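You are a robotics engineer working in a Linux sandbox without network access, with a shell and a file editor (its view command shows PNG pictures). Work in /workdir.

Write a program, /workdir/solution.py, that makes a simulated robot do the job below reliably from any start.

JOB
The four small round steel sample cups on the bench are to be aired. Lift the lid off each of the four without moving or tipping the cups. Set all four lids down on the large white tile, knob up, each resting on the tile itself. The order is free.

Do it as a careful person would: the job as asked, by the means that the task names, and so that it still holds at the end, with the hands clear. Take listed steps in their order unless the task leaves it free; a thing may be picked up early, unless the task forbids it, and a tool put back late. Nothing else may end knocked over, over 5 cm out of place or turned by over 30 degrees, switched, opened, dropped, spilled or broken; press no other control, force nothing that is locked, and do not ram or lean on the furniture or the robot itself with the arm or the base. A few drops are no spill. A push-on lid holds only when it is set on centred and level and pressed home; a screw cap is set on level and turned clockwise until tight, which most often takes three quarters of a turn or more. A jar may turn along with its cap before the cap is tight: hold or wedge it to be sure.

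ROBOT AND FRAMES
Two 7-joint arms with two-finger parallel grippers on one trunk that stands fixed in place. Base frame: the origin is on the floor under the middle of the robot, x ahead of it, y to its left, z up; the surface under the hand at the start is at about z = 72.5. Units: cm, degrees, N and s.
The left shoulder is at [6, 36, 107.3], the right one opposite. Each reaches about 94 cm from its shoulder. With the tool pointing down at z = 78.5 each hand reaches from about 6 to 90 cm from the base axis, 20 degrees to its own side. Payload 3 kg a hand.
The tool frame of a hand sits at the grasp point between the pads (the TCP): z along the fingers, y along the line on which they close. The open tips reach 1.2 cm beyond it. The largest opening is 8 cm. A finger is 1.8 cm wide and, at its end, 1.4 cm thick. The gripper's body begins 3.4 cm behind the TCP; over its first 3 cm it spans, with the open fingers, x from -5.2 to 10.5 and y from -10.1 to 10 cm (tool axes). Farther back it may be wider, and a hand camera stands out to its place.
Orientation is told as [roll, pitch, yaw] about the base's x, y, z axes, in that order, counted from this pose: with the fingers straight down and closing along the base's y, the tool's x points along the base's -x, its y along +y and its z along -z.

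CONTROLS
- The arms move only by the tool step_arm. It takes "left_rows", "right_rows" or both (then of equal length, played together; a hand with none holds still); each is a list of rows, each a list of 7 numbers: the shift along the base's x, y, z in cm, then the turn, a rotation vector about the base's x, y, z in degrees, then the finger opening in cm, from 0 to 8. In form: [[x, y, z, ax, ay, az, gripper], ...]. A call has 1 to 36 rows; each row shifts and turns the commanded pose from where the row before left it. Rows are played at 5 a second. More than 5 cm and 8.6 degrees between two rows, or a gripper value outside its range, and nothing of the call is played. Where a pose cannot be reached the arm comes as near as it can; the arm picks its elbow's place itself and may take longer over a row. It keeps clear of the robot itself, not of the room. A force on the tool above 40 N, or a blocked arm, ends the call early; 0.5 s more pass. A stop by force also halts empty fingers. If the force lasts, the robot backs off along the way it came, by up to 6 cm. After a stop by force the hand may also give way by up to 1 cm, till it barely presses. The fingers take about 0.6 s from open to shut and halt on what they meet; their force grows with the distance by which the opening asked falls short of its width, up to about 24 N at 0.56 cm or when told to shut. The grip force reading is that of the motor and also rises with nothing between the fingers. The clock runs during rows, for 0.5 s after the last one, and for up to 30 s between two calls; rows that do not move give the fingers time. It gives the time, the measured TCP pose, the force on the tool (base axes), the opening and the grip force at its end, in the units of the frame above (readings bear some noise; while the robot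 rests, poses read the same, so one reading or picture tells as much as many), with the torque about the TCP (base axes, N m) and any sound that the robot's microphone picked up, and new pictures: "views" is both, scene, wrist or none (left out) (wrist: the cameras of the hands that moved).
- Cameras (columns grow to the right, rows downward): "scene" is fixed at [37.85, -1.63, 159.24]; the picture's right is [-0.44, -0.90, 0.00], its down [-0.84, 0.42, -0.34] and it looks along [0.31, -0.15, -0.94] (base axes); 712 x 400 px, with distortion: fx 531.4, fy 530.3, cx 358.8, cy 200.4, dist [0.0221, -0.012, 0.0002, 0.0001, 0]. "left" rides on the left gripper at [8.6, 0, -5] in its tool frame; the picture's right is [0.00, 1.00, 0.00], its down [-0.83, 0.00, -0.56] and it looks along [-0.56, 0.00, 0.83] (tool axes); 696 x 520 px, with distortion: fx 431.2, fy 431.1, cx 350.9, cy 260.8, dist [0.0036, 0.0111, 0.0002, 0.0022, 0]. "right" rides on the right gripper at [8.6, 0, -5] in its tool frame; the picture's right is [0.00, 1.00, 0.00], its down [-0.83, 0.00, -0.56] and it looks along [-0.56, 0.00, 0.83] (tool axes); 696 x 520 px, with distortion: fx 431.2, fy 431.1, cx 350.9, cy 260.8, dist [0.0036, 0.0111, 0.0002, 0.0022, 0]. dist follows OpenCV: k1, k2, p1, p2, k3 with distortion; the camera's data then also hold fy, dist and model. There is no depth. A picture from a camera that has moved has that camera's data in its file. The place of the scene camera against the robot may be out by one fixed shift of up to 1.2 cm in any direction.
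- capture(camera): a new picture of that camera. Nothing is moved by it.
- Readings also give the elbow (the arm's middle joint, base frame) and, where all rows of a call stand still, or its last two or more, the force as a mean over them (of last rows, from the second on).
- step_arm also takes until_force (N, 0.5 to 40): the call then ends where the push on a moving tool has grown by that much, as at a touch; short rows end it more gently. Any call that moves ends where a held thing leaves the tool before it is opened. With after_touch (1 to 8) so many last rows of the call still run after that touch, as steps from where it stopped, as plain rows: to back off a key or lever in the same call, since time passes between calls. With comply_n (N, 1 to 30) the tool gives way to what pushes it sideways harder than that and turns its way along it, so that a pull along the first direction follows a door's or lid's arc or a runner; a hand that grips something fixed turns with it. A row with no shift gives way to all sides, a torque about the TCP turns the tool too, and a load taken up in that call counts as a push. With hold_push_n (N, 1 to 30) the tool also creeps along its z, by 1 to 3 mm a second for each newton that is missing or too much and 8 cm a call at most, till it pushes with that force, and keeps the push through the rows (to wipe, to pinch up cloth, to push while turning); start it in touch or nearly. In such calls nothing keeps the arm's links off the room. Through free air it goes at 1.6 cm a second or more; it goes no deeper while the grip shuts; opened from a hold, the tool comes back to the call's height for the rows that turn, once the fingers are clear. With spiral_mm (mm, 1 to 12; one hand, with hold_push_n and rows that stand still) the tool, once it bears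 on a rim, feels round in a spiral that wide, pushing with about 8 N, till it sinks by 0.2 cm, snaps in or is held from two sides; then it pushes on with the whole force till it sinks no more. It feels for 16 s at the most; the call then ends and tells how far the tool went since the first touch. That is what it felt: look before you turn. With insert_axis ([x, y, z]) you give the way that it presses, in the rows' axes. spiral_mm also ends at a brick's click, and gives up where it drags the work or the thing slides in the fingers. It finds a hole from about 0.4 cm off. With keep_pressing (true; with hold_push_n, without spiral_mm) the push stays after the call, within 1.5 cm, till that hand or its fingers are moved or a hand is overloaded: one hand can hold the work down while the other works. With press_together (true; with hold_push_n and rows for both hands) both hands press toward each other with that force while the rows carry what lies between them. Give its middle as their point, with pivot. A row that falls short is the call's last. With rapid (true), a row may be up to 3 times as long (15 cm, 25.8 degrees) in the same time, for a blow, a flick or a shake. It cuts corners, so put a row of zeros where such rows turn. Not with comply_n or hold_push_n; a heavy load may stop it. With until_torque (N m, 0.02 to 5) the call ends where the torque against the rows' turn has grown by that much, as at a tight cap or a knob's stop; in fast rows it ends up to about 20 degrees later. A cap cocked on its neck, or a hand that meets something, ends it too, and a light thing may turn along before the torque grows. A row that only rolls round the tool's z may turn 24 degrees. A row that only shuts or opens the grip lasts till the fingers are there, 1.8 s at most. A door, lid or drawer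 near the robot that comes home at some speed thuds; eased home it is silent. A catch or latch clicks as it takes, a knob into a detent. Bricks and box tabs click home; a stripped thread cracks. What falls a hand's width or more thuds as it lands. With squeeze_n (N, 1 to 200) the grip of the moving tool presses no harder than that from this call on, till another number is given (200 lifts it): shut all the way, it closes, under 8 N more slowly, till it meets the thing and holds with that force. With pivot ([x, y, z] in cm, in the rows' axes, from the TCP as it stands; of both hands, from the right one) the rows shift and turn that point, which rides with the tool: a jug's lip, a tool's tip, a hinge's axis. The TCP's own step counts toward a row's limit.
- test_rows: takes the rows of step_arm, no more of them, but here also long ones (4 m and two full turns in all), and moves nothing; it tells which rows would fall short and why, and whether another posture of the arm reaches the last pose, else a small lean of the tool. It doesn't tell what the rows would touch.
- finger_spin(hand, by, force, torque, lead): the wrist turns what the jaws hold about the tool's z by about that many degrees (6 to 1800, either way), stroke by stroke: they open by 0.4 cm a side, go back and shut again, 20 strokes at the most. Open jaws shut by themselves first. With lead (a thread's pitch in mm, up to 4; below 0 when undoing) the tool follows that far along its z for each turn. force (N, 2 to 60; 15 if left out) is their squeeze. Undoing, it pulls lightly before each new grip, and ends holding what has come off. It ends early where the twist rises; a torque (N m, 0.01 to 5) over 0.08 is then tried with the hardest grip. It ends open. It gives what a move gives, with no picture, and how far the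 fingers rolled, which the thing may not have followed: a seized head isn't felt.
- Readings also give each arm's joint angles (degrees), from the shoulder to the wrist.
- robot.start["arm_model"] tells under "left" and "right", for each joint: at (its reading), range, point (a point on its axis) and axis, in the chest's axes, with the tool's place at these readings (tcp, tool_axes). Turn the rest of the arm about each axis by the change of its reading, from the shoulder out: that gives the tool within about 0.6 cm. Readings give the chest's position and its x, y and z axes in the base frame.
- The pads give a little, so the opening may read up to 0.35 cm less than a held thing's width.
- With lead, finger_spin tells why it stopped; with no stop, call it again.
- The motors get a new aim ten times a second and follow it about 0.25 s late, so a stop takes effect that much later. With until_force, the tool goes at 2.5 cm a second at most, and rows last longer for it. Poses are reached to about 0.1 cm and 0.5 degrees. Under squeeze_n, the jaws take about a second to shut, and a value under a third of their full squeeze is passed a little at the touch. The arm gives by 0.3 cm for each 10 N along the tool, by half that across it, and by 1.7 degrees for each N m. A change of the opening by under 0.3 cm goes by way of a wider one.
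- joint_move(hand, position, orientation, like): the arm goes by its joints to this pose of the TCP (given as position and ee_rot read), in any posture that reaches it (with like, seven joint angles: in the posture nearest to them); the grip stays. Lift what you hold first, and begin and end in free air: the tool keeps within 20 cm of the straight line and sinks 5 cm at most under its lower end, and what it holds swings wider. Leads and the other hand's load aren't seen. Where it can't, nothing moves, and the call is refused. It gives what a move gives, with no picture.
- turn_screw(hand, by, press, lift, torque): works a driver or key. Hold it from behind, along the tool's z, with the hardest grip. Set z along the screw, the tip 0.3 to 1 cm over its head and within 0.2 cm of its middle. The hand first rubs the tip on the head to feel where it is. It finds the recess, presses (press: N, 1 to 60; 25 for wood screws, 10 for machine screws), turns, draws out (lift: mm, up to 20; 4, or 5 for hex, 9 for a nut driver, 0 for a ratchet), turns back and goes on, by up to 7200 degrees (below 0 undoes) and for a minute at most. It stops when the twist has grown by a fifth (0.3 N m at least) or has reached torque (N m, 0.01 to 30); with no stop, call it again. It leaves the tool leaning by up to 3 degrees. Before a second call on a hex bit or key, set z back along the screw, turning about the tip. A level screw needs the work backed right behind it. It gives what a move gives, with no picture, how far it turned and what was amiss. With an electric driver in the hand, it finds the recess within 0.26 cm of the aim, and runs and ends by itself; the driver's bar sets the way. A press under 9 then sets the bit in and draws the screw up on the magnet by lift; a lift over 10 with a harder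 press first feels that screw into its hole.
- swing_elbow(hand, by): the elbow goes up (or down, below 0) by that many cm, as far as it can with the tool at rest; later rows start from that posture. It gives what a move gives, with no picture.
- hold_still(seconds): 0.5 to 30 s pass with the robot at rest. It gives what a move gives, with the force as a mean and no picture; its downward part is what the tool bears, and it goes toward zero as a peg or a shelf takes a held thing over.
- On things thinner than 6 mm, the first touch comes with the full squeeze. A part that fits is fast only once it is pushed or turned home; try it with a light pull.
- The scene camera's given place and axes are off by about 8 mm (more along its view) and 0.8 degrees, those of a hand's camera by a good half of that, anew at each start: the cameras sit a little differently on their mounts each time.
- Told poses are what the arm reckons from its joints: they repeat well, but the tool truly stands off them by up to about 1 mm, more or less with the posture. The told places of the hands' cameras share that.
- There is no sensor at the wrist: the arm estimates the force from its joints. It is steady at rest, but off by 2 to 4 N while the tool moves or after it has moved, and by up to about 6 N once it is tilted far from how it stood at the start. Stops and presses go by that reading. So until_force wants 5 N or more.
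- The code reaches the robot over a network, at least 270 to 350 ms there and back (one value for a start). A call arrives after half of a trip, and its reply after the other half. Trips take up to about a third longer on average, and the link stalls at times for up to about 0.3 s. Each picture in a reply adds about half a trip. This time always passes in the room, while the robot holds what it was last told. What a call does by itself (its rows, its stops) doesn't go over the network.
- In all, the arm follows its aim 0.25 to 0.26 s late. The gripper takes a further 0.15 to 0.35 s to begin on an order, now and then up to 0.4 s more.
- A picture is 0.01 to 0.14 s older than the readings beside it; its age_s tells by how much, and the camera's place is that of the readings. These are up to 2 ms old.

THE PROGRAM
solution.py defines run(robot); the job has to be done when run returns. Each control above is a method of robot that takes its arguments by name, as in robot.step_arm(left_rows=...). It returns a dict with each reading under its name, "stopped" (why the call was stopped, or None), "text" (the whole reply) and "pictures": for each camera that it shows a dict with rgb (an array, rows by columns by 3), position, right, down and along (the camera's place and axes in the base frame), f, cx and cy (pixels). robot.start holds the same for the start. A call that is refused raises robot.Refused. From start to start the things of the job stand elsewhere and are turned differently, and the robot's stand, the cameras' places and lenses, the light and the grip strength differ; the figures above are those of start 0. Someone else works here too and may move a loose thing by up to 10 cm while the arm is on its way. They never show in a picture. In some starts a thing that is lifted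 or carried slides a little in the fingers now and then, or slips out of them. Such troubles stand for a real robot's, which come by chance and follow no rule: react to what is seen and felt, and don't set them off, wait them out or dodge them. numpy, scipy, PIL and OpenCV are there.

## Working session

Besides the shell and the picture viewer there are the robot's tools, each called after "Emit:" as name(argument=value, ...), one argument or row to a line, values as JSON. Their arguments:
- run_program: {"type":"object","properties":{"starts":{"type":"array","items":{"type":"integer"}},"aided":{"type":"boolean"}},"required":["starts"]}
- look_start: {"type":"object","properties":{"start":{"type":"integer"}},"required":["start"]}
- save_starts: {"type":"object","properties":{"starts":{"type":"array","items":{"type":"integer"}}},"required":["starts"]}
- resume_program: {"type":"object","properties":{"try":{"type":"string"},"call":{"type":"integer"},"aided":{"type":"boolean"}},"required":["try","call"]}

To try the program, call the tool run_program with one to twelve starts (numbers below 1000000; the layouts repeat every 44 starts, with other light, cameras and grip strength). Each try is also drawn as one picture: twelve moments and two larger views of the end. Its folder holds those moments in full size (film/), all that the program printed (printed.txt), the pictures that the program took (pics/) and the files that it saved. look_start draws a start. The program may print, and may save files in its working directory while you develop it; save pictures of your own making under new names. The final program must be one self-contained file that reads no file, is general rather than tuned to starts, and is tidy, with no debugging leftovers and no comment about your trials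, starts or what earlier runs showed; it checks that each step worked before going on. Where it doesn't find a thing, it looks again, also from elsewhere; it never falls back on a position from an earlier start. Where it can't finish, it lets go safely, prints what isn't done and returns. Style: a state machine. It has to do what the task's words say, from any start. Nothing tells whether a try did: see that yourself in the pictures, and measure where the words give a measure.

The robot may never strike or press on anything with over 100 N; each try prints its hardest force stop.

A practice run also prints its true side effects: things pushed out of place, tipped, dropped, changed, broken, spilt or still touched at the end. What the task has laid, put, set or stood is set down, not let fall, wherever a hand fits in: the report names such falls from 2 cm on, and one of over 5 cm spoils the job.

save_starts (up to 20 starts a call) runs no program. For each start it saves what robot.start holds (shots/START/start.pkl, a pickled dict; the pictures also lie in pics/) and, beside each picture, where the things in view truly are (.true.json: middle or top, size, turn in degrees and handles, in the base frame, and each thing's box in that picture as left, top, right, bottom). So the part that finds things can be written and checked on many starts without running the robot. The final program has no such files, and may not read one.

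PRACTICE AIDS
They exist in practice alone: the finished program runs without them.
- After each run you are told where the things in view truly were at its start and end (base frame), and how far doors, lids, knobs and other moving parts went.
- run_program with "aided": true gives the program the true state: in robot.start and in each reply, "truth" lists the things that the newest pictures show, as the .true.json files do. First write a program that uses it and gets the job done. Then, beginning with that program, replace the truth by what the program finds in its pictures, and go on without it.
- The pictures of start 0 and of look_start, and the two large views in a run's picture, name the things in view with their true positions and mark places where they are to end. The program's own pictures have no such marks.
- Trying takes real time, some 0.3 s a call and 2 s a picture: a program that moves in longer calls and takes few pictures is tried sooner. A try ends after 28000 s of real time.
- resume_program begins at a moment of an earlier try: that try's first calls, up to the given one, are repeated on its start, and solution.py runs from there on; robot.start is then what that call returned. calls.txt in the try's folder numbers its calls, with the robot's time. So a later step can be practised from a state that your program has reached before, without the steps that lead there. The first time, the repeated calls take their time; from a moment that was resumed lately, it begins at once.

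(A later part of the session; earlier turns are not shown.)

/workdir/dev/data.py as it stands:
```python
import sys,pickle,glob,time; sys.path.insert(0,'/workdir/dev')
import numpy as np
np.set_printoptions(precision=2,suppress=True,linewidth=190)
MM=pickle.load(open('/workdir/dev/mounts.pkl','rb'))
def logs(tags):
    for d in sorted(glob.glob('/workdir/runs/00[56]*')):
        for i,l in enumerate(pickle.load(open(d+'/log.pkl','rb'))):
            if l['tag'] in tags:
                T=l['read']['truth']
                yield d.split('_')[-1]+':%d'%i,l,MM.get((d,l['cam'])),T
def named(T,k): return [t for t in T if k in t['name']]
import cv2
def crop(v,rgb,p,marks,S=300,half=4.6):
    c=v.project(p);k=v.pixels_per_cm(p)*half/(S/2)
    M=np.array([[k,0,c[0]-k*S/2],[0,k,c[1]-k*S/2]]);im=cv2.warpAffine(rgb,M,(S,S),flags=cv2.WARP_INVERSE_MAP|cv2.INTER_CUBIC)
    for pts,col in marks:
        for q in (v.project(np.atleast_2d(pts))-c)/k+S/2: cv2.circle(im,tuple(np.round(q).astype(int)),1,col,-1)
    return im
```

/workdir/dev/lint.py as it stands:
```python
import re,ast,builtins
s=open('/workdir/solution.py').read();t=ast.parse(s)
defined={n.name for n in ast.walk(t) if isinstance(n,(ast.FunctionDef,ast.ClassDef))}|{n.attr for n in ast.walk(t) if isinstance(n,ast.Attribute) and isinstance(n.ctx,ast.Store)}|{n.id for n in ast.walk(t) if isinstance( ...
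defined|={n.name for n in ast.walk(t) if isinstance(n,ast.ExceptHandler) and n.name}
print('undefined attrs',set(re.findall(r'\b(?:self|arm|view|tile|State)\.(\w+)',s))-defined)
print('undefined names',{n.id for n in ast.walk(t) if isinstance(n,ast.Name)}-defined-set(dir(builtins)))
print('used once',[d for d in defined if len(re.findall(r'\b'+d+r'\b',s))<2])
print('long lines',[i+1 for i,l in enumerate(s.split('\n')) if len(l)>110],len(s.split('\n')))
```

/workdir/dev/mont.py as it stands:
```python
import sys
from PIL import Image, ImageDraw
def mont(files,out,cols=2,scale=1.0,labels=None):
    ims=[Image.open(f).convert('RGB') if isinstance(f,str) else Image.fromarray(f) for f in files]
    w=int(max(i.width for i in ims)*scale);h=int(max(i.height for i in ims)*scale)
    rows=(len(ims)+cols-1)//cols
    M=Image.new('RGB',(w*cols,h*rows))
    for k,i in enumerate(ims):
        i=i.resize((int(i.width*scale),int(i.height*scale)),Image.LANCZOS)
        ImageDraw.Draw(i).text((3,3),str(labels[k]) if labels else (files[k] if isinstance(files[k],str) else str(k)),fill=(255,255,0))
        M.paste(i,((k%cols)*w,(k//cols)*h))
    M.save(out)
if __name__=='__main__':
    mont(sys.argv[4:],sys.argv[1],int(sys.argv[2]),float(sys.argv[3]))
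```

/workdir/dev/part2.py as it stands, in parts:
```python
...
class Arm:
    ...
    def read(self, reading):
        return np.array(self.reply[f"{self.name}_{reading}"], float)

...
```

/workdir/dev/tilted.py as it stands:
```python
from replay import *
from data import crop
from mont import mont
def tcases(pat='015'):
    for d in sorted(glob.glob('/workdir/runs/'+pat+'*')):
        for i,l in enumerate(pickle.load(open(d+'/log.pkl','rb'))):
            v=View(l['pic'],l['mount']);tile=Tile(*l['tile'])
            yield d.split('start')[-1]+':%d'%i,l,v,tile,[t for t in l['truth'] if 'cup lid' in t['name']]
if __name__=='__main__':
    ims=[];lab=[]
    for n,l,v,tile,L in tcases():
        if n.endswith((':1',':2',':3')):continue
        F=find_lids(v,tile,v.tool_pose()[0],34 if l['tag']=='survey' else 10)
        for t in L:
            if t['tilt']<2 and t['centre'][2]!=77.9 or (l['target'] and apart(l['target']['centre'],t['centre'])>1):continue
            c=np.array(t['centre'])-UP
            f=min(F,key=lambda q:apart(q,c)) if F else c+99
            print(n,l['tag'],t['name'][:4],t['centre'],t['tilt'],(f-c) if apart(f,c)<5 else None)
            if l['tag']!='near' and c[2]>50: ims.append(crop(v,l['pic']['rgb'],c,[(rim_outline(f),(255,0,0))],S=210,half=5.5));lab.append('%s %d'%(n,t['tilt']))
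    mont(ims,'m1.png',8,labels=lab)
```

Emit:
run_program(
  starts=[0,2,5,7,17,34],
  aided=true,
)

```text
start 0: the program ran to its end; ended at 122 s after 77 calls; force stops 0; side effects: cup lid was dropped, not set down; picture: runs/019_start0/film.png
truly, at the start (base frame, cm): domed cup lid middle [70.8, 7.8, 77.6], turned -90.0 degrees; large white tile middle [57.4, -28.1, 72.8], turned -90.0 degrees; domed cup lid middle [70.9, 0.8, 77.6], turned -67.0 degrees; domed cup lid middle [71.4, -12.9, 77.6], turned -21.0 degrees; flat cup lid middle [71.5, -26.3, 77.6], turned 25.0 degrees; steel sample cup middle [71.5, -26.3, 74.6], turned 25.0 degrees; bath mains switch middle [74.9, -16.4, 81.3], turned to 0.0 degrees (shut 0.0, open 90.0); amber rubber tube middle [64.8, 22.1, 72.9]; steel sample cup middle [70.8, 7.8, 74.6], turned -90.0 degrees; bath temperature dial middle [74.5, -3.5, 81.3], turned to 0.0 degrees (shut 0.0, open 260.0); steel sample cup middle [71.4, -12.9, 74.6], turned -21.0 degrees; steel sample cup middle [70.9, 0.8, 74.6], turned -67.0 degrees; knobbed hole cap middle [84.8, 3.2, 95.6], turned -89.0 degrees; pipette plunger middle [72.8, 16.5, 73.8], slid to -0.0 (shut 0.0, open 1.2); wide steel ring middle [84.8, 3.2, 95.0], turned -89.0 degrees; narrow steel ring middle [84.8, 3.2, 95.0], turned -89.0 degrees
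truly, at the end (base frame, cm): domed cup lid middle [66.3, 7.6, 75.7], turned -94.0 degrees; large white tile middle [57.4, -28.1, 72.8], turned -90.0 degrees; domed cup lid middle [66.3, -0.3, 75.7], turned -79.0 degrees; domed cup lid middle [61.8, -13.0, 73.8], turned 177.0 degrees; flat cup lid middle [65.9, -27.4, 75.2], turned 27.0 degrees; knobbed hole cap middle [85.2, -19.5, 95.6], turned -89.0 degrees; wide steel ring middle [85.2, -19.5, 95.0], turned -89.0 degrees; narrow steel ring middle [85.2, -19.5, 95.0], turned -89.0 degrees; bath mains switch middle [74.9, -16.4, 81.3], turned to 0.0 degrees (shut 0.0, open 90.0); steel sample cup middle [71.7, -26.3, 74.6], turned 26.0 degrees; knobbed hole cap middle [85.0, -8.2, 95.6], turned -89.0 degrees; wide steel ring middle [85.0, -8.2, 95.0], turned -89.0 degrees; narrow steel ring middle [85.0, -8.2, 95.0], turned -89.0 degrees; green vial box middle [90.7, -14.9, 100.8], turned -124.0 degrees; steel sample cup middle [71.6, -12.9, 74.6], turned -23.0 degrees; bath temperature dial middle [74.5, -3.5, 81.3], turned to 0.0 degrees (shut 0.0, open 260.0)
truly, parts that move: bath mains switch turns from 0 (shut) to 90 (open) degrees: 0 at the start, 0 to 0 on the way, 0 at the end; bath temperature dial turns from 0 (shut) to 260 (open) degrees: 0 at the start, 0 to 0 on the way, 0 at the end; pipette plunger slides from 0 (shut) to 12 (open) mm: -0 at the start, -0 to -0 on the way, -0 at the end
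4.6 ('flat', [-5.7, -1.2, 75.2], 40)
5.9 ('dome', [-9.6, -0.2, 73.8], 142)
3.2 ('dome', [-4.7, -1.2, 75.7], 73)
4.1 ('dome', [-4.6, -0.3, 75.7], 73)

start 2: the program ran to its end; ended at 123 s after 77 calls; force stops 0; side effects: none; picture: runs/019_start2/film.png
truly, at the start (base frame, cm): domed cup lid middle [65.8, 12.8, 77.6], turned -90.0 degrees; large white tile middle [49.5, -15.2, 72.8], turned -87.0 degrees; domed cup lid middle [65.9, 5.8, 77.6], turned -67.0 degrees; domed cup lid middle [66.4, -7.9, 77.6], turned -21.0 degrees; flat cup lid middle [66.5, -21.3, 77.6], turned 25.0 degrees; knobbed hole cap middle [79.8, 8.2, 95.6], turned -89.0 degrees; wide steel ring middle [79.8, 8.2, 95.0], turned -89.0 degrees; narrow steel ring middle [79.8, 8.2, 95.0], turned -89.0 degrees; steel sample cup middle [65.8, 12.8, 74.6], turned -90.0 degrees; bath temperature dial middle [69.5, 1.5, 81.3], turned to 0.0 degrees (shut 0.0, open 260.0); pipette plunger middle [67.8, 21.5, 73.8], slid to -0.0 (shut 0.0, open 1.2); steel sample cup middle [65.9, 5.8, 74.6], turned -67.0 degrees; amber rubber tube middle [59.8, 27.1, 72.9]; steel sample cup middle [66.5, -21.3, 74.6], turned 25.0 degrees; pipette middle [79.6, 23.8, 73.3], turned 15.0 degrees; knobbed hole cap middle [80.0, -3.2, 95.6], turned -89.0 degrees
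truly, at the end (base frame, cm): domed cup lid middle [58.2, 12.8, 73.7], turned -111.0 degrees; large white tile middle [49.5, -15.2, 72.8], turned -87.0 degrees; domed cup lid middle [52.1, 7.9, 73.8], turned -170.0 degrees; domed cup lid middle [61.7, -7.2, 75.7], turned -35.0 degrees; flat cup lid middle [62.2, -22.8, 75.7], turned -37.0 degrees; knobbed hole cap middle [80.2, -14.5, 95.6], turned -89.0 degrees; bath mains switch middle [69.9, -11.4, 81.3], turned to 0.0 degrees (shut 0.0, open 90.0); wide steel ring middle [80.2, -14.5, 95.0], turned -89.0 degrees; narrow steel ring middle [80.2, -14.5, 95.0], turned -89.0 degrees; knobbed hole cap middle [80.0, -3.2, 95.6], turned -89.0 degrees; wide steel ring middle [80.0, -3.2, 95.0], turned -89.0 degrees; narrow steel ring middle [80.0, -3.2, 95.0], turned -89.0 degrees; bath temperature dial middle [69.5, 1.5, 81.3], turned to 0.0 degrees (shut 0.0, open 260.0); black vial cap middle [84.8, -6.9, 100.3], turned -90.0 degrees; vial box lid middle [85.7, -9.9, 106.8], turned to -0.0 degrees (shut 0.0, open 160.0); steel sample cup middle [66.5, -21.3, 74.6], turned 26.0 degrees
truly, parts that move: bath temperature dial turns from 0 (shut) to 260 (open) degrees: 0 at the start, 0 to 0 on the way, 0 at the end; pipette plunger slides from 0 (shut) to 12 (open) mm: -0 at the start, -0 to -0 on the way, -0 at the end; bath mains switch turns from 0 (shut) to 90 (open) degrees: 0 at the start, 0 to 0 on the way, 0 at the end; vial box lid turns from 0 (shut) to 160 (open) degrees: -0 at the start, -0 to -0 on the way, -0 at the end
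3.3 ('flat', [-4.3, -1.4, 75.7], 75)
4.9 ('dome', [-4.7, 0.9, 75.7], 64)
4.0 ('dome', [-0.1, 7.1, 77.6], 0)
5.9 ('dome', [-7.6, 0.1, 73.7], 0)

start 5: the program ran to its end; ended at 123 s after 76 calls; force stops 0; side effects: cup lid was dropped, not set down; picture: runs/019_start5/film.png
truly, at the start (base frame, cm): domed cup lid middle [65.8, 22.8, 77.6], turned -90.0 degrees; large white tile middle [50.4, 4.4, 72.8], turned 71.0 degrees; domed cup lid middle [65.9, 15.8, 77.6], turned -67.0 degrees; domed cup lid middle [66.4, 2.1, 77.6], turned -21.0 degrees; flat cup lid middle [66.5, -11.3, 77.6], turned 25.0 degrees; knobbed hole cap middle [79.8, 18.2, 95.6], turned -89.0 degrees; wide steel ring middle [79.8, 18.2, 95.0], turned -89.0 degrees; narrow steel ring middle [79.8, 18.2, 95.0], turned -89.0 degrees; bath temperature dial middle [69.5, 11.5, 81.3], turned to 0.0 degrees (shut 0.0, open 260.0); steel sample cup middle [65.8, 22.8, 74.6], turned -90.0 degrees; pipette plunger middle [67.8, 31.5, 73.8], slid to -0.0 (shut 0.0, open 1.2); wide steel ring middle [80.0, 6.8, 95.0], turned -89.0 degrees; narrow steel ring middle [80.0, 6.8, 95.0], turned -89.0 degrees; bath mains switch middle [69.9, -1.4, 81.3], turned to 0.0 degrees (shut 0.0, open 90.0); steel sample cup middle [66.5, -11.3, 74.6], turned 25.0 degrees; wide steel ring middle [80.2, -4.5, 95.0], turned -89.0 degrees
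truly, at the end (base frame, cm): domed cup lid middle [58.7, 22.7, 73.7], turned -102.0 degrees; large white tile middle [50.4, 4.4, 72.8], turned 71.0 degrees; domed cup lid middle [54.1, 18.0, 73.8], turned 153.0 degrees; domed cup lid middle [59.8, 7.2, 73.9], turned 129.0 degrees; flat cup lid middle [60.2, -13.7, 73.7], turned -32.0 degrees; bath mains switch middle [69.9, -1.4, 81.3], turned to 0.0 degrees (shut 0.0, open 90.0); bath temperature dial middle [69.5, 11.5, 81.3], turned to 0.0 degrees (shut 0.0, open 260.0); wide steel ring middle [80.2, -4.5, 95.0], turned -89.0 degrees; knobbed hole cap middle [79.8, 18.2, 95.6], turned -89.0 degrees; wide steel ring middle [79.8, 18.2, 95.0], turned -89.0 degrees; narrow steel ring middle [79.8, 18.2, 95.0], turned -89.0 degrees; steel sample cup middle [66.4, 2.1, 74.6], turned -21.0 degrees; six-hole bath cover middle [85.9, 6.9, 94.0], turned -89.0 degrees; steel sample cup middle [65.9, 15.8, 74.6], turned -67.0 degrees; steel sample cup middle [66.7, -11.3, 74.6], turned 27.0 degrees; steel sample cup middle [66.4, 22.8, 74.6], turned -89.0 degrees
truly, parts that move: bath temperature dial turns from 0 (shut) to 260 (open) degrees: 0 at the start, 0 to 0 on the way, 0 at the end; pipette plunger slides from 0 (shut) to 12 (open) mm: -0 at the start, -0 to -0 on the way, -0 at the end; bath mains switch turns from 0 (shut) to 90 (open) degrees: 0 at the start, 0 to 0 on the way, 0 at the end
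3.1 ('dome', [-6.6, 5.0, 73.9], 153)
5.2 ('flat', [-6.3, -2.5, 73.7], 0)
4.0 ('dome', [-11.4, 3.0, 73.8], 141)
5.9 ('dome', [-7.1, -0.1, 73.7], 0)

start 7: the program ran to its end; ended at 118 s after 75 calls; force stops 0; side effects: none; picture: runs/019_start7/film.png
truly, at the start (base frame, cm): domed cup lid middle [50.8, 17.8, 77.6], turned -90.0 degrees; large white tile middle [35.6, -2.0, 72.8], turned 90.0 degrees; domed cup lid middle [50.9, 10.8, 77.6], turned -67.0 degrees; domed cup lid middle [51.4, -2.9, 77.6], turned -21.0 degrees; flat cup lid middle [51.5, -16.3, 77.6], turned 25.0 degrees; knobbed hole cap middle [65.2, -9.5, 95.6], turned -89.0 degrees; wide steel ring middle [65.2, -9.5, 95.0], turned -89.0 degrees; narrow steel ring middle [65.2, -9.5, 95.0], turned -89.0 degrees; knobbed hole cap middle [64.8, 13.2, 95.6], turned -89.0 degrees; wide steel ring middle [64.8, 13.2, 95.0], turned -89.0 degrees; narrow steel ring middle [64.8, 13.2, 95.0], turned -89.0 degrees; bath temperature dial middle [54.5, 6.5, 81.3], turned to 0.0 degrees (shut 0.0, open 260.0); steel sample cup middle [50.8, 17.8, 74.6], turned -90.0 degrees; green vial box middle [70.7, -4.9, 100.8], turned -124.0 degrees; steel sample cup middle [50.9, 10.8, 74.6], turned -67.0 degrees; vial box lid middle [70.7, -4.9, 106.8], turned to -0.0 degrees (shut 0.0, open 160.0)
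truly, at the end (base frame, cm): domed cup lid middle [46.0, 17.7, 75.8], turned -90.0 degrees; large white tile middle [35.6, -2.0, 72.8], turned 90.0 degrees; domed cup lid middle [45.1, 10.3, 75.3], turned -76.0 degrees; domed cup lid middle [45.7, -2.4, 73.7], turned -11.0 degrees; flat cup lid middle [39.7, -17.3, 73.8], turned 109.0 degrees; wide steel ring middle [65.0, 1.8, 95.0], turned -89.0 degrees; bath mains switch middle [54.9, -6.4, 81.3], turned to 0.0 degrees (shut 0.0, open 90.0); wide steel ring middle [65.2, -9.5, 95.0], turned -89.0 degrees; bath temperature dial middle [54.5, 6.5, 81.3], turned to 0.0 degrees (shut 0.0, open 260.0); black vial cap middle [41.0, 56.7, 77.0], turned -50.0 degrees; black vial cap middle [42.1, 60.9, 77.0], turned -90.0 degrees; wide steel ring middle [64.8, 13.2, 95.0], turned -89.0 degrees; vial box lid middle [70.7, -4.9, 106.8], turned to -0.0 degrees (shut 0.0, open 160.0); green vial box middle [70.7, -4.9, 100.8], turned -124.0 degrees; glass sample vial middle [41.0, 56.7, 75.0], turned -50.0 degrees; steel sample cup middle [51.5, -2.9, 74.6], turned -22.0 degrees
truly, parts that move: bath temperature dial turns from 0 (shut) to 260 (open) degrees: 0 at the start, 0 to 0 on the way, 0 at the end; vial box lid turns from 0 (shut) to 160 (open) degrees: -0 at the start, -0 to -0 on the way, -0 at the end; pipette plunger slides from 0 (shut) to 12 (open) mm: -0 at the start, -0 to -0 on the way, -0 at the end; hot plate dial turns from 0 (shut) to 270 (open) degrees: 0 at the start, 0 to 0 on the way, 0 at the end; bath mains switch turns from 0 (shut) to 90 (open) degrees: 0 at the start, 0 to 0 on the way, 0 at the end
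4.7 ('dome', [-5.7, 0.4, 73.7], 0)
3.2 ('flat', [-11.7, -1.1, 73.8], 141)
5.8 ('dome', [-5.8, -0.6, 75.3], 43)
4.1 ('dome', [-4.7, -0.2, 75.8], 62)

start 17: the program ran to its end; ended at 130 s after 78 calls; force stops 0; side effects: cup lid was dropped, not set down; cup lid was dropped, not set down; picture: runs/019_start17/film.png
truly, at the start (base frame, cm): domed cup lid middle [75.8, 22.8, 77.6], turned -90.0 degrees; large white tile middle [58.8, -6.8, 72.8], turned 87.0 degrees; domed cup lid middle [75.9, 15.8, 77.6], turned -67.0 degrees; domed cup lid middle [76.4, 2.1, 77.6], turned -21.0 degrees; flat cup lid middle [76.5, -11.3, 77.6], turned 25.0 degrees; steel sample cup middle [75.8, 22.8, 74.6], turned -90.0 degrees; amber rubber tube middle [69.8, 37.1, 72.9]; bath temperature dial middle [79.5, 11.5, 81.3], turned to 0.0 degrees (shut 0.0, open 260.0); steel sample cup middle [75.9, 15.8, 74.6], turned -67.0 degrees; pipette plunger middle [77.8, 31.5, 73.8], slid to -0.0 (shut 0.0, open 1.2); narrow steel ring middle [89.8, 18.2, 95.0], turned -89.0 degrees; wide steel ring middle [89.8, 18.2, 95.0], turned -89.0 degrees; knobbed hole cap middle [89.8, 18.2, 95.6], turned -89.0 degrees; bath mains switch middle [79.9, -1.4, 81.3], turned to 0.0 degrees (shut 0.0, open 90.0); steel sample cup middle [76.5, -11.3, 74.6], turned 25.0 degrees; knobbed hole cap middle [90.2, -4.5, 95.6], turned -89.0 degrees
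truly, at the end (base frame, cm): domed cup lid middle [65.6, 23.5, 73.8], turned -77.0 degrees; large white tile middle [58.8, -6.8, 72.8], turned 87.0 degrees; domed cup lid middle [65.9, 17.7, 73.8], turned -166.0 degrees; domed cup lid middle [69.0, 3.2, 73.8], turned -136.0 degrees; flat cup lid middle [67.9, -14.9, 73.8], turned -80.0 degrees; bath mains switch middle [79.9, -1.4, 81.3], turned to 0.0 degrees (shut 0.0, open 90.0); knobbed hole cap middle [90.2, -4.5, 95.6], turned -89.0 degrees; wide steel ring middle [90.2, -4.5, 95.0], turned -89.0 degrees; narrow steel ring middle [90.2, -4.5, 95.0], turned -89.0 degrees; knobbed hole cap middle [90.0, 6.8, 95.6], turned -89.0 degrees; wide steel ring middle [90.0, 6.8, 95.0], turned -89.0 degrees; narrow steel ring middle [90.0, 6.8, 95.0], turned -89.0 degrees; steel sample cup middle [76.5, -11.3, 74.6], turned 25.0 degrees; bath temperature dial middle [79.5, 11.5, 81.3], turned to 0.0 degrees (shut 0.0, open 260.0); black vial cap middle [94.8, 3.1, 100.3], turned -90.0 degrees; vial box lid middle [95.7, 0.1, 106.8], turned to -0.0 degrees (shut 0.0, open 160.0)
truly, parts that move: bath temperature dial turns from 0 (shut) to 260 (open) degrees: 0 at the start, 0 to 0 on the way, 0 at the end; pipette plunger slides from 0 (shut) to 12 (open) mm: -0 at the start, -0 to -0 on the way, -0 at the end; bath mains switch turns from 0 (shut) to 90 (open) degrees: 0 at the start, 0 to 0 on the way, 0 at the end; vial box lid turns from 0 (shut) to 160 (open) degrees: -0 at the start, -0 to -0 on the way, -0 at the end
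4.2 ('flat', [-8.6, -3.7, 73.8], 143)
5.9 ('dome', [-7.6, 1.0, 73.8], 143)
3.7 ('dome', [-9.9, 2.0, 73.8], 143)
5.0 ('dome', [-10.4, 0.7, 73.8], 142)

start 34: the program ran to its end; ended at 127 s after 79 calls; force stops 0; side effects: cup lid was dropped, not set down; picture: runs/019_start34/film.png
truly, at the start (base frame, cm): domed cup lid middle [51.6, 55.6, 77.6], turned -45.0 degrees; large white tile middle [58.7, 23.2, 72.8], turned 133.0 degrees; domed cup lid middle [56.6, 50.7, 77.6], turned -22.0 degrees; domed cup lid middle [66.7, 41.4, 77.6], turned 24.0 degrees; flat cup lid middle [76.2, 32.0, 77.6], turned 70.0 degrees; steel sample cup middle [51.6, 55.6, 74.6], turned -45.0 degrees; bath temperature dial middle [62.2, 50.2, 81.3], turned to 0.0 degrees (shut 0.0, open 260.0); pipette plunger middle [46.9, 63.2, 73.8], slid to -0.0 (shut 0.0, open 1.2); narrow steel ring middle [64.8, 62.2, 95.0], turned -44.0 degrees; wide steel ring middle [64.8, 62.2, 95.0], turned -44.0 degrees; knobbed hole cap middle [64.8, 62.2, 95.6], turned -44.0 degrees; steel sample cup middle [56.6, 50.7, 74.6], turned -22.0 degrees; amber rubber tube middle [37.3, 61.4, 72.9]; pipette middle [53.6, 73.2, 73.3], turned 60.0 degrees; narrow steel ring middle [73.0, 54.4, 95.0], turned -44.0 degrees; wide steel ring middle [73.0, 54.4, 95.0], turned -44.0 degrees
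truly, at the end (base frame, cm): domed cup lid middle [43.6, 46.7, 73.8], turned -46.0 degrees; large white tile middle [58.7, 23.2, 72.8], turned 133.0 degrees; domed cup lid middle [47.9, 43.7, 73.8], turned -89.0 degrees; domed cup lid middle [62.3, 40.5, 75.7], turned 93.0 degrees; flat cup lid middle [71.1, 26.6, 73.7], turned 45.0 degrees; bath mains switch middle [71.6, 41.4, 81.3], turned to 0.0 degrees (shut 0.0, open 90.0); knobbed hole cap middle [81.1, 46.5, 95.6], turned -44.0 degrees; wide steel ring middle [81.1, 46.5, 95.0], turned -44.0 degrees; narrow steel ring middle [81.1, 46.5, 95.0], turned -44.0 degrees; knobbed hole cap middle [73.0, 54.4, 95.6], turned -44.0 degrees; wide steel ring middle [73.0, 54.4, 95.0], turned -44.0 degrees; narrow steel ring middle [73.0, 54.4, 95.0], turned -44.0 degrees; bath temperature dial middle [62.2, 50.2, 81.3], turned to 0.0 degrees (shut 0.0, open 260.0); steel sample cup middle [76.3, 32.1, 74.6], turned 70.0 degrees; steel sample cup middle [66.7, 41.4, 74.6], turned 24.0 degrees; black vial cap middle [79.0, 55.1, 100.3], turned -45.0 degrees
truly, parts that move: bath temperature dial turns from 0 (shut) to 260 (open) degrees: 0 at the start, 0 to 0 on the way, 0 at the end; pipette plunger slides from 0 (shut) to 12 (open) mm: -0 at the start, -0 to -0 on the way, -0 at the end; bath mains switch turns from 0 (shut) to 90 (open) degrees: 0 at the start, 0 to 0 on the way, 0 at the end
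5.5 ('flat', [-5.2, -5.5, 73.7], 0)
5.3 ('dome', [-4.4, -1.0, 75.7], 76)
3.7 ('dome', [-8.7, -7.1, 73.8], 143)
4.1 ('dome', [-8.1, -9.0, 73.8], 143)
```

```bash
cd /workdir && python - <<'EOF'
import glob,re
for f in sorted(glob.glob('runs/01[3467]*/trace.txt')):
    L=open(f).read().split('\n'); out=[]
    def P(l):
        m=re.match(r'play \w+ ([\d.]+) \[([^\]]*)\] \[[^\]]*\] ([\d.-]+)',l); return (float(m[1]),[float(x) for x in m[2].split()],float(m[3])) if m else None
    for i,l in enumerate(L):
        if l.startswith('grasp => CARRY'): g=P(L[i-1])
        if l.startswith('set_down') :
            s=P(L[i-1]); out.append(f"{s[1][2]:.1f}{'T' if 'force' in L[i-1] else ''}/{g[2]:.1f}>{s[2]:.1f}")
        if l.startswith('carry => RELEASE'): out.append('SLIP(%.1f,%.1f)'%((P(L[i-2]) or [0,0,9])[2],P(L[i-1])[2]))
    print(f[5:-10],' '.join(out))
EOF
grep -l "slipped" runs/*/printed.txt
```

```text
013_start78 76.1T/1.1>1.1 76.1T/1.0>1.0 76.6T/1.0>1.0 75.9/1.0>1.0
013_start84 SLIP(1.0,0.0) 76.7T/1.0>1.0 76.4T/1.1>1.0 76.5T/1.0>1.0 76.0/1.0>1.0
014_start110 76.7T/1.0>1.0 76.1T/1.1>1.1 76.1T/1.1>1.1 76.3T/1.0>1.0 76.4T/1.0>1.0
014_start122 76.1T/1.1>1.1 76.7T/1.0>1.0 76.6T/1.0>1.0 75.9T/1.0>1.0
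014_start50 76.1T/1.1>1.1 76.6T/1.0>1.0 76.8T/1.0>1.0 76.1T/1.0>1.0
014_start51 76.6T/1.0>1.0 76.7T/1.0>1.0 76.1T/1.0>1.0 76.1T/1.1>1.1
014_start55 76.1T/1.0>1.0 76.2T/1.0>1.0 76.2T/1.0>1.0 76.1T/1.1>1.1
014_start59 76.1/1.0>1.0 76.1T/1.1>1.1 76.1T/1.0>1.0 76.1T/1.0>1.0
014_start61 76.1/1.0>1.0 76.1T/1.0>1.0 76.1T/1.1>1.1 76.2T/1.1>1.1 76.1T/1.0>1.0
014_start72 76.1T/1.1>1.1 76.1T/1.0>1.0 76.4T/1.4>1.0 75.9/1.0>1.0
014_start77 76.0T/1.0>1.0 76.2T/1.0>1.0 76.2T/1.1>1.1 76.1T/1.0>1.0 76.1T/1.0>1.0
014_start83 76.1T/1.0>1.0 SLIP(1.0,0.0) 76.1T/1.0>1.0 76.1T/1.0>1.0 76.2T/1.1>1.1
014_start84 76.0T/1.0>1.0 76.0/1.1>1.1 76.0/1.0>1.0 76.0T/1.0>1.0
014_start86 76.0T/1.0>1.0 76.7T/1.0>1.0 76.1T/1.0>1.0 SLIP(1.1,0.0)
016_start77 76.2T/1.0>1.0 76.2T/1.0>1.0 76.3T/1.0>1.0 76.1T/1.1>1.1
016_start86 76.2T/1.0>1.0 76.2T/1.0>1.0 76.1T/1.0>1.0 76.1T/1.1>1.1
017_start0 76.7T/1.0>1.0 76.0T/1.0>1.0 76.7T/1.0>1.0 76.2T/1.1>1.1
017_start1 76.2T/1.0>1.0 76.2T/1.0>1.0 76.2T/1.1>1.1 76.2T/1.0>1.0
017_start11 76.5T/1.0>1.0 76.1T/1.0>1.0 76.1T/1.1>1.1
017_start17 76.1T/1.0>1.0 76.1T/1.0>1.0 76.1T/1.1>1.1
017_start2 76.0T/1.0>1.0 76.2T/1.0>1.0 76.1T/1.0>1.0 76.2T/1.1>1.0
017_start3 76.2T/1.0>1.0 76.1T/1.0>1.0 76.5T/1.0>1.0 76.1T/1.1>1.1
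017_start5 76.4T/1.0>1.0 76.1T/1.0>1.0 76.1T/1.0>1.0 76.6T/1.0>1.0 76.1T/1.0>1.0 76.1T/1.0>1.0
017_start7 76.2T/1.0>1.0 76.2T/1.0>1.0 76.1T/1.1>1.1 76.1T/1.0>1.0
runs/013_start84/printed.txt
runs/014_start83/printed.txt
runs/014_start86/printed.txt
```

```bash
cd /workdir && cat dev/data.py | sed -n '/def crop/,/^def /p' && cat > dev/t20.py <<'EOF'
from tilted import *
ims=[];lab=[]
for n,l,v,tile,L in tcases('019'):
    i=int(n.split(':')[1])
    for t in L:
        if t['tilt']<30: continue
        if l['tag']=='aim' and t!=l['target'] or l['tag']=='survey' and i!=9: continue
        ims.append(crop(v,l['pic']['rgb'],np.array(t['centre']),[],S=170,half=6));lab.append('%s %d'%(n,t['tilt']))
print(t); print([u for u in l['truth'] if 'sample cup' in u['name']][0])
print([(t['tilt'],t['foot_top_z'],t['size']) for t in L])
mont(ims[:32],'/tmp/m.png',8,labels=lab)
EOF
cd dev && python t20.py
```

```text
def crop(v,rgb,p,marks,S=300,half=4.6):
    c=v.project(p);k=v.pixels_per_cm(p)*half/(S/2)
    M=np.array([[k,0,c[0]-k*S/2],[0,k,c[1]-k*S/2]]);im=cv2.warpAffine(rgb,M,(S,S),flags=cv2.WARP_INVERSE_MAP|cv2.INTER_CUBIC)
    for pts,col in marks:
        for q in (v.project(np.atleast_2d(pts))-c)/k+S/2: cv2.circle(im,tuple(np.round(q).astype(int)),1,col,-1)
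    return im
{'name': 'flat cup lid', 'centre': [39.7, -17.3, 73.8], 'size': [6.4, 6.4, 2.5], 'yaw': 109.0, 'tilt': 141, 'foot_top_z': [70.0, 77.7]}Traceback (most recent call last):
  File "/workdir/dev/t20.py", line 9, in <module>
    print(t); print([u for u in l['truth'] if 'sample cup' in u['name']][0])
                    ~~~~~~~~~~~~~~~~~~~~~~~~~~~~~~~~~~~~~~~~~~~~~~~~~~~~^^^
IndexError: list index out of range
```

View /tmp/m.png

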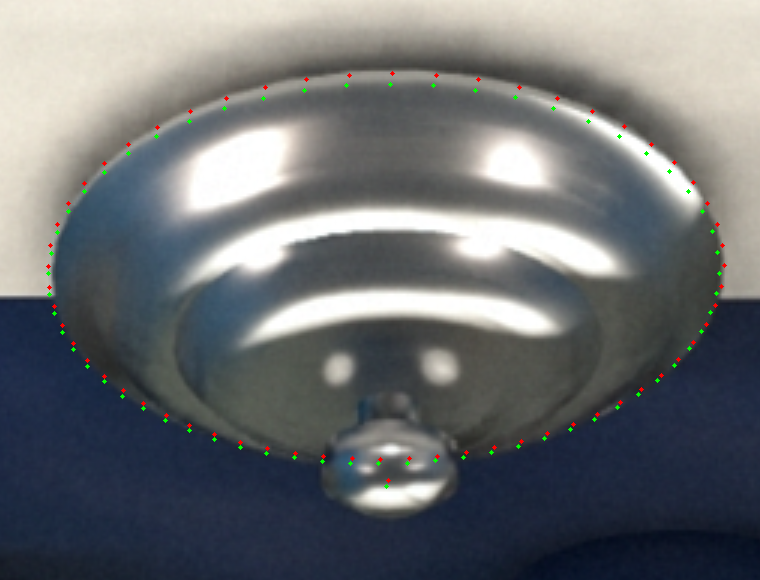

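```bash
cd /workdir/dev && sed -i '/^print/d' t20.py && python t20.py
```

```text
(no output)
```

View /tmp/m.png

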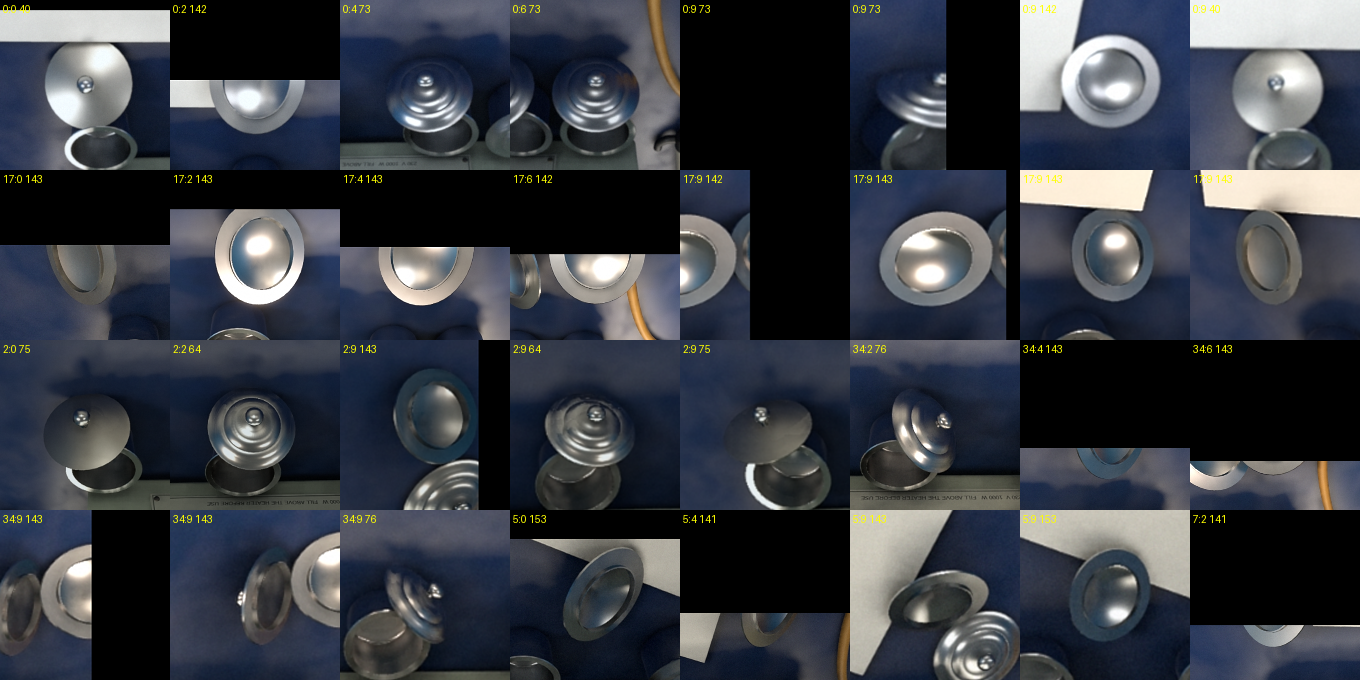

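```bash
cd /workdir && cp dev/part1.py dev/part1_v3.py && cp dev/part2.py dev/part2_v3.py && cat dev/part1.py dev/part2.py > solution.py && python dev/lint.py && python -c "import solution" && tail -3 solution.py && ls runs | tail -3
```

```text
undefined attrs set()
undefined names set()
used once []
long lines [] 920

def run(robot):
    Job(robot).run()
019_start34
019_start5
019_start7
```

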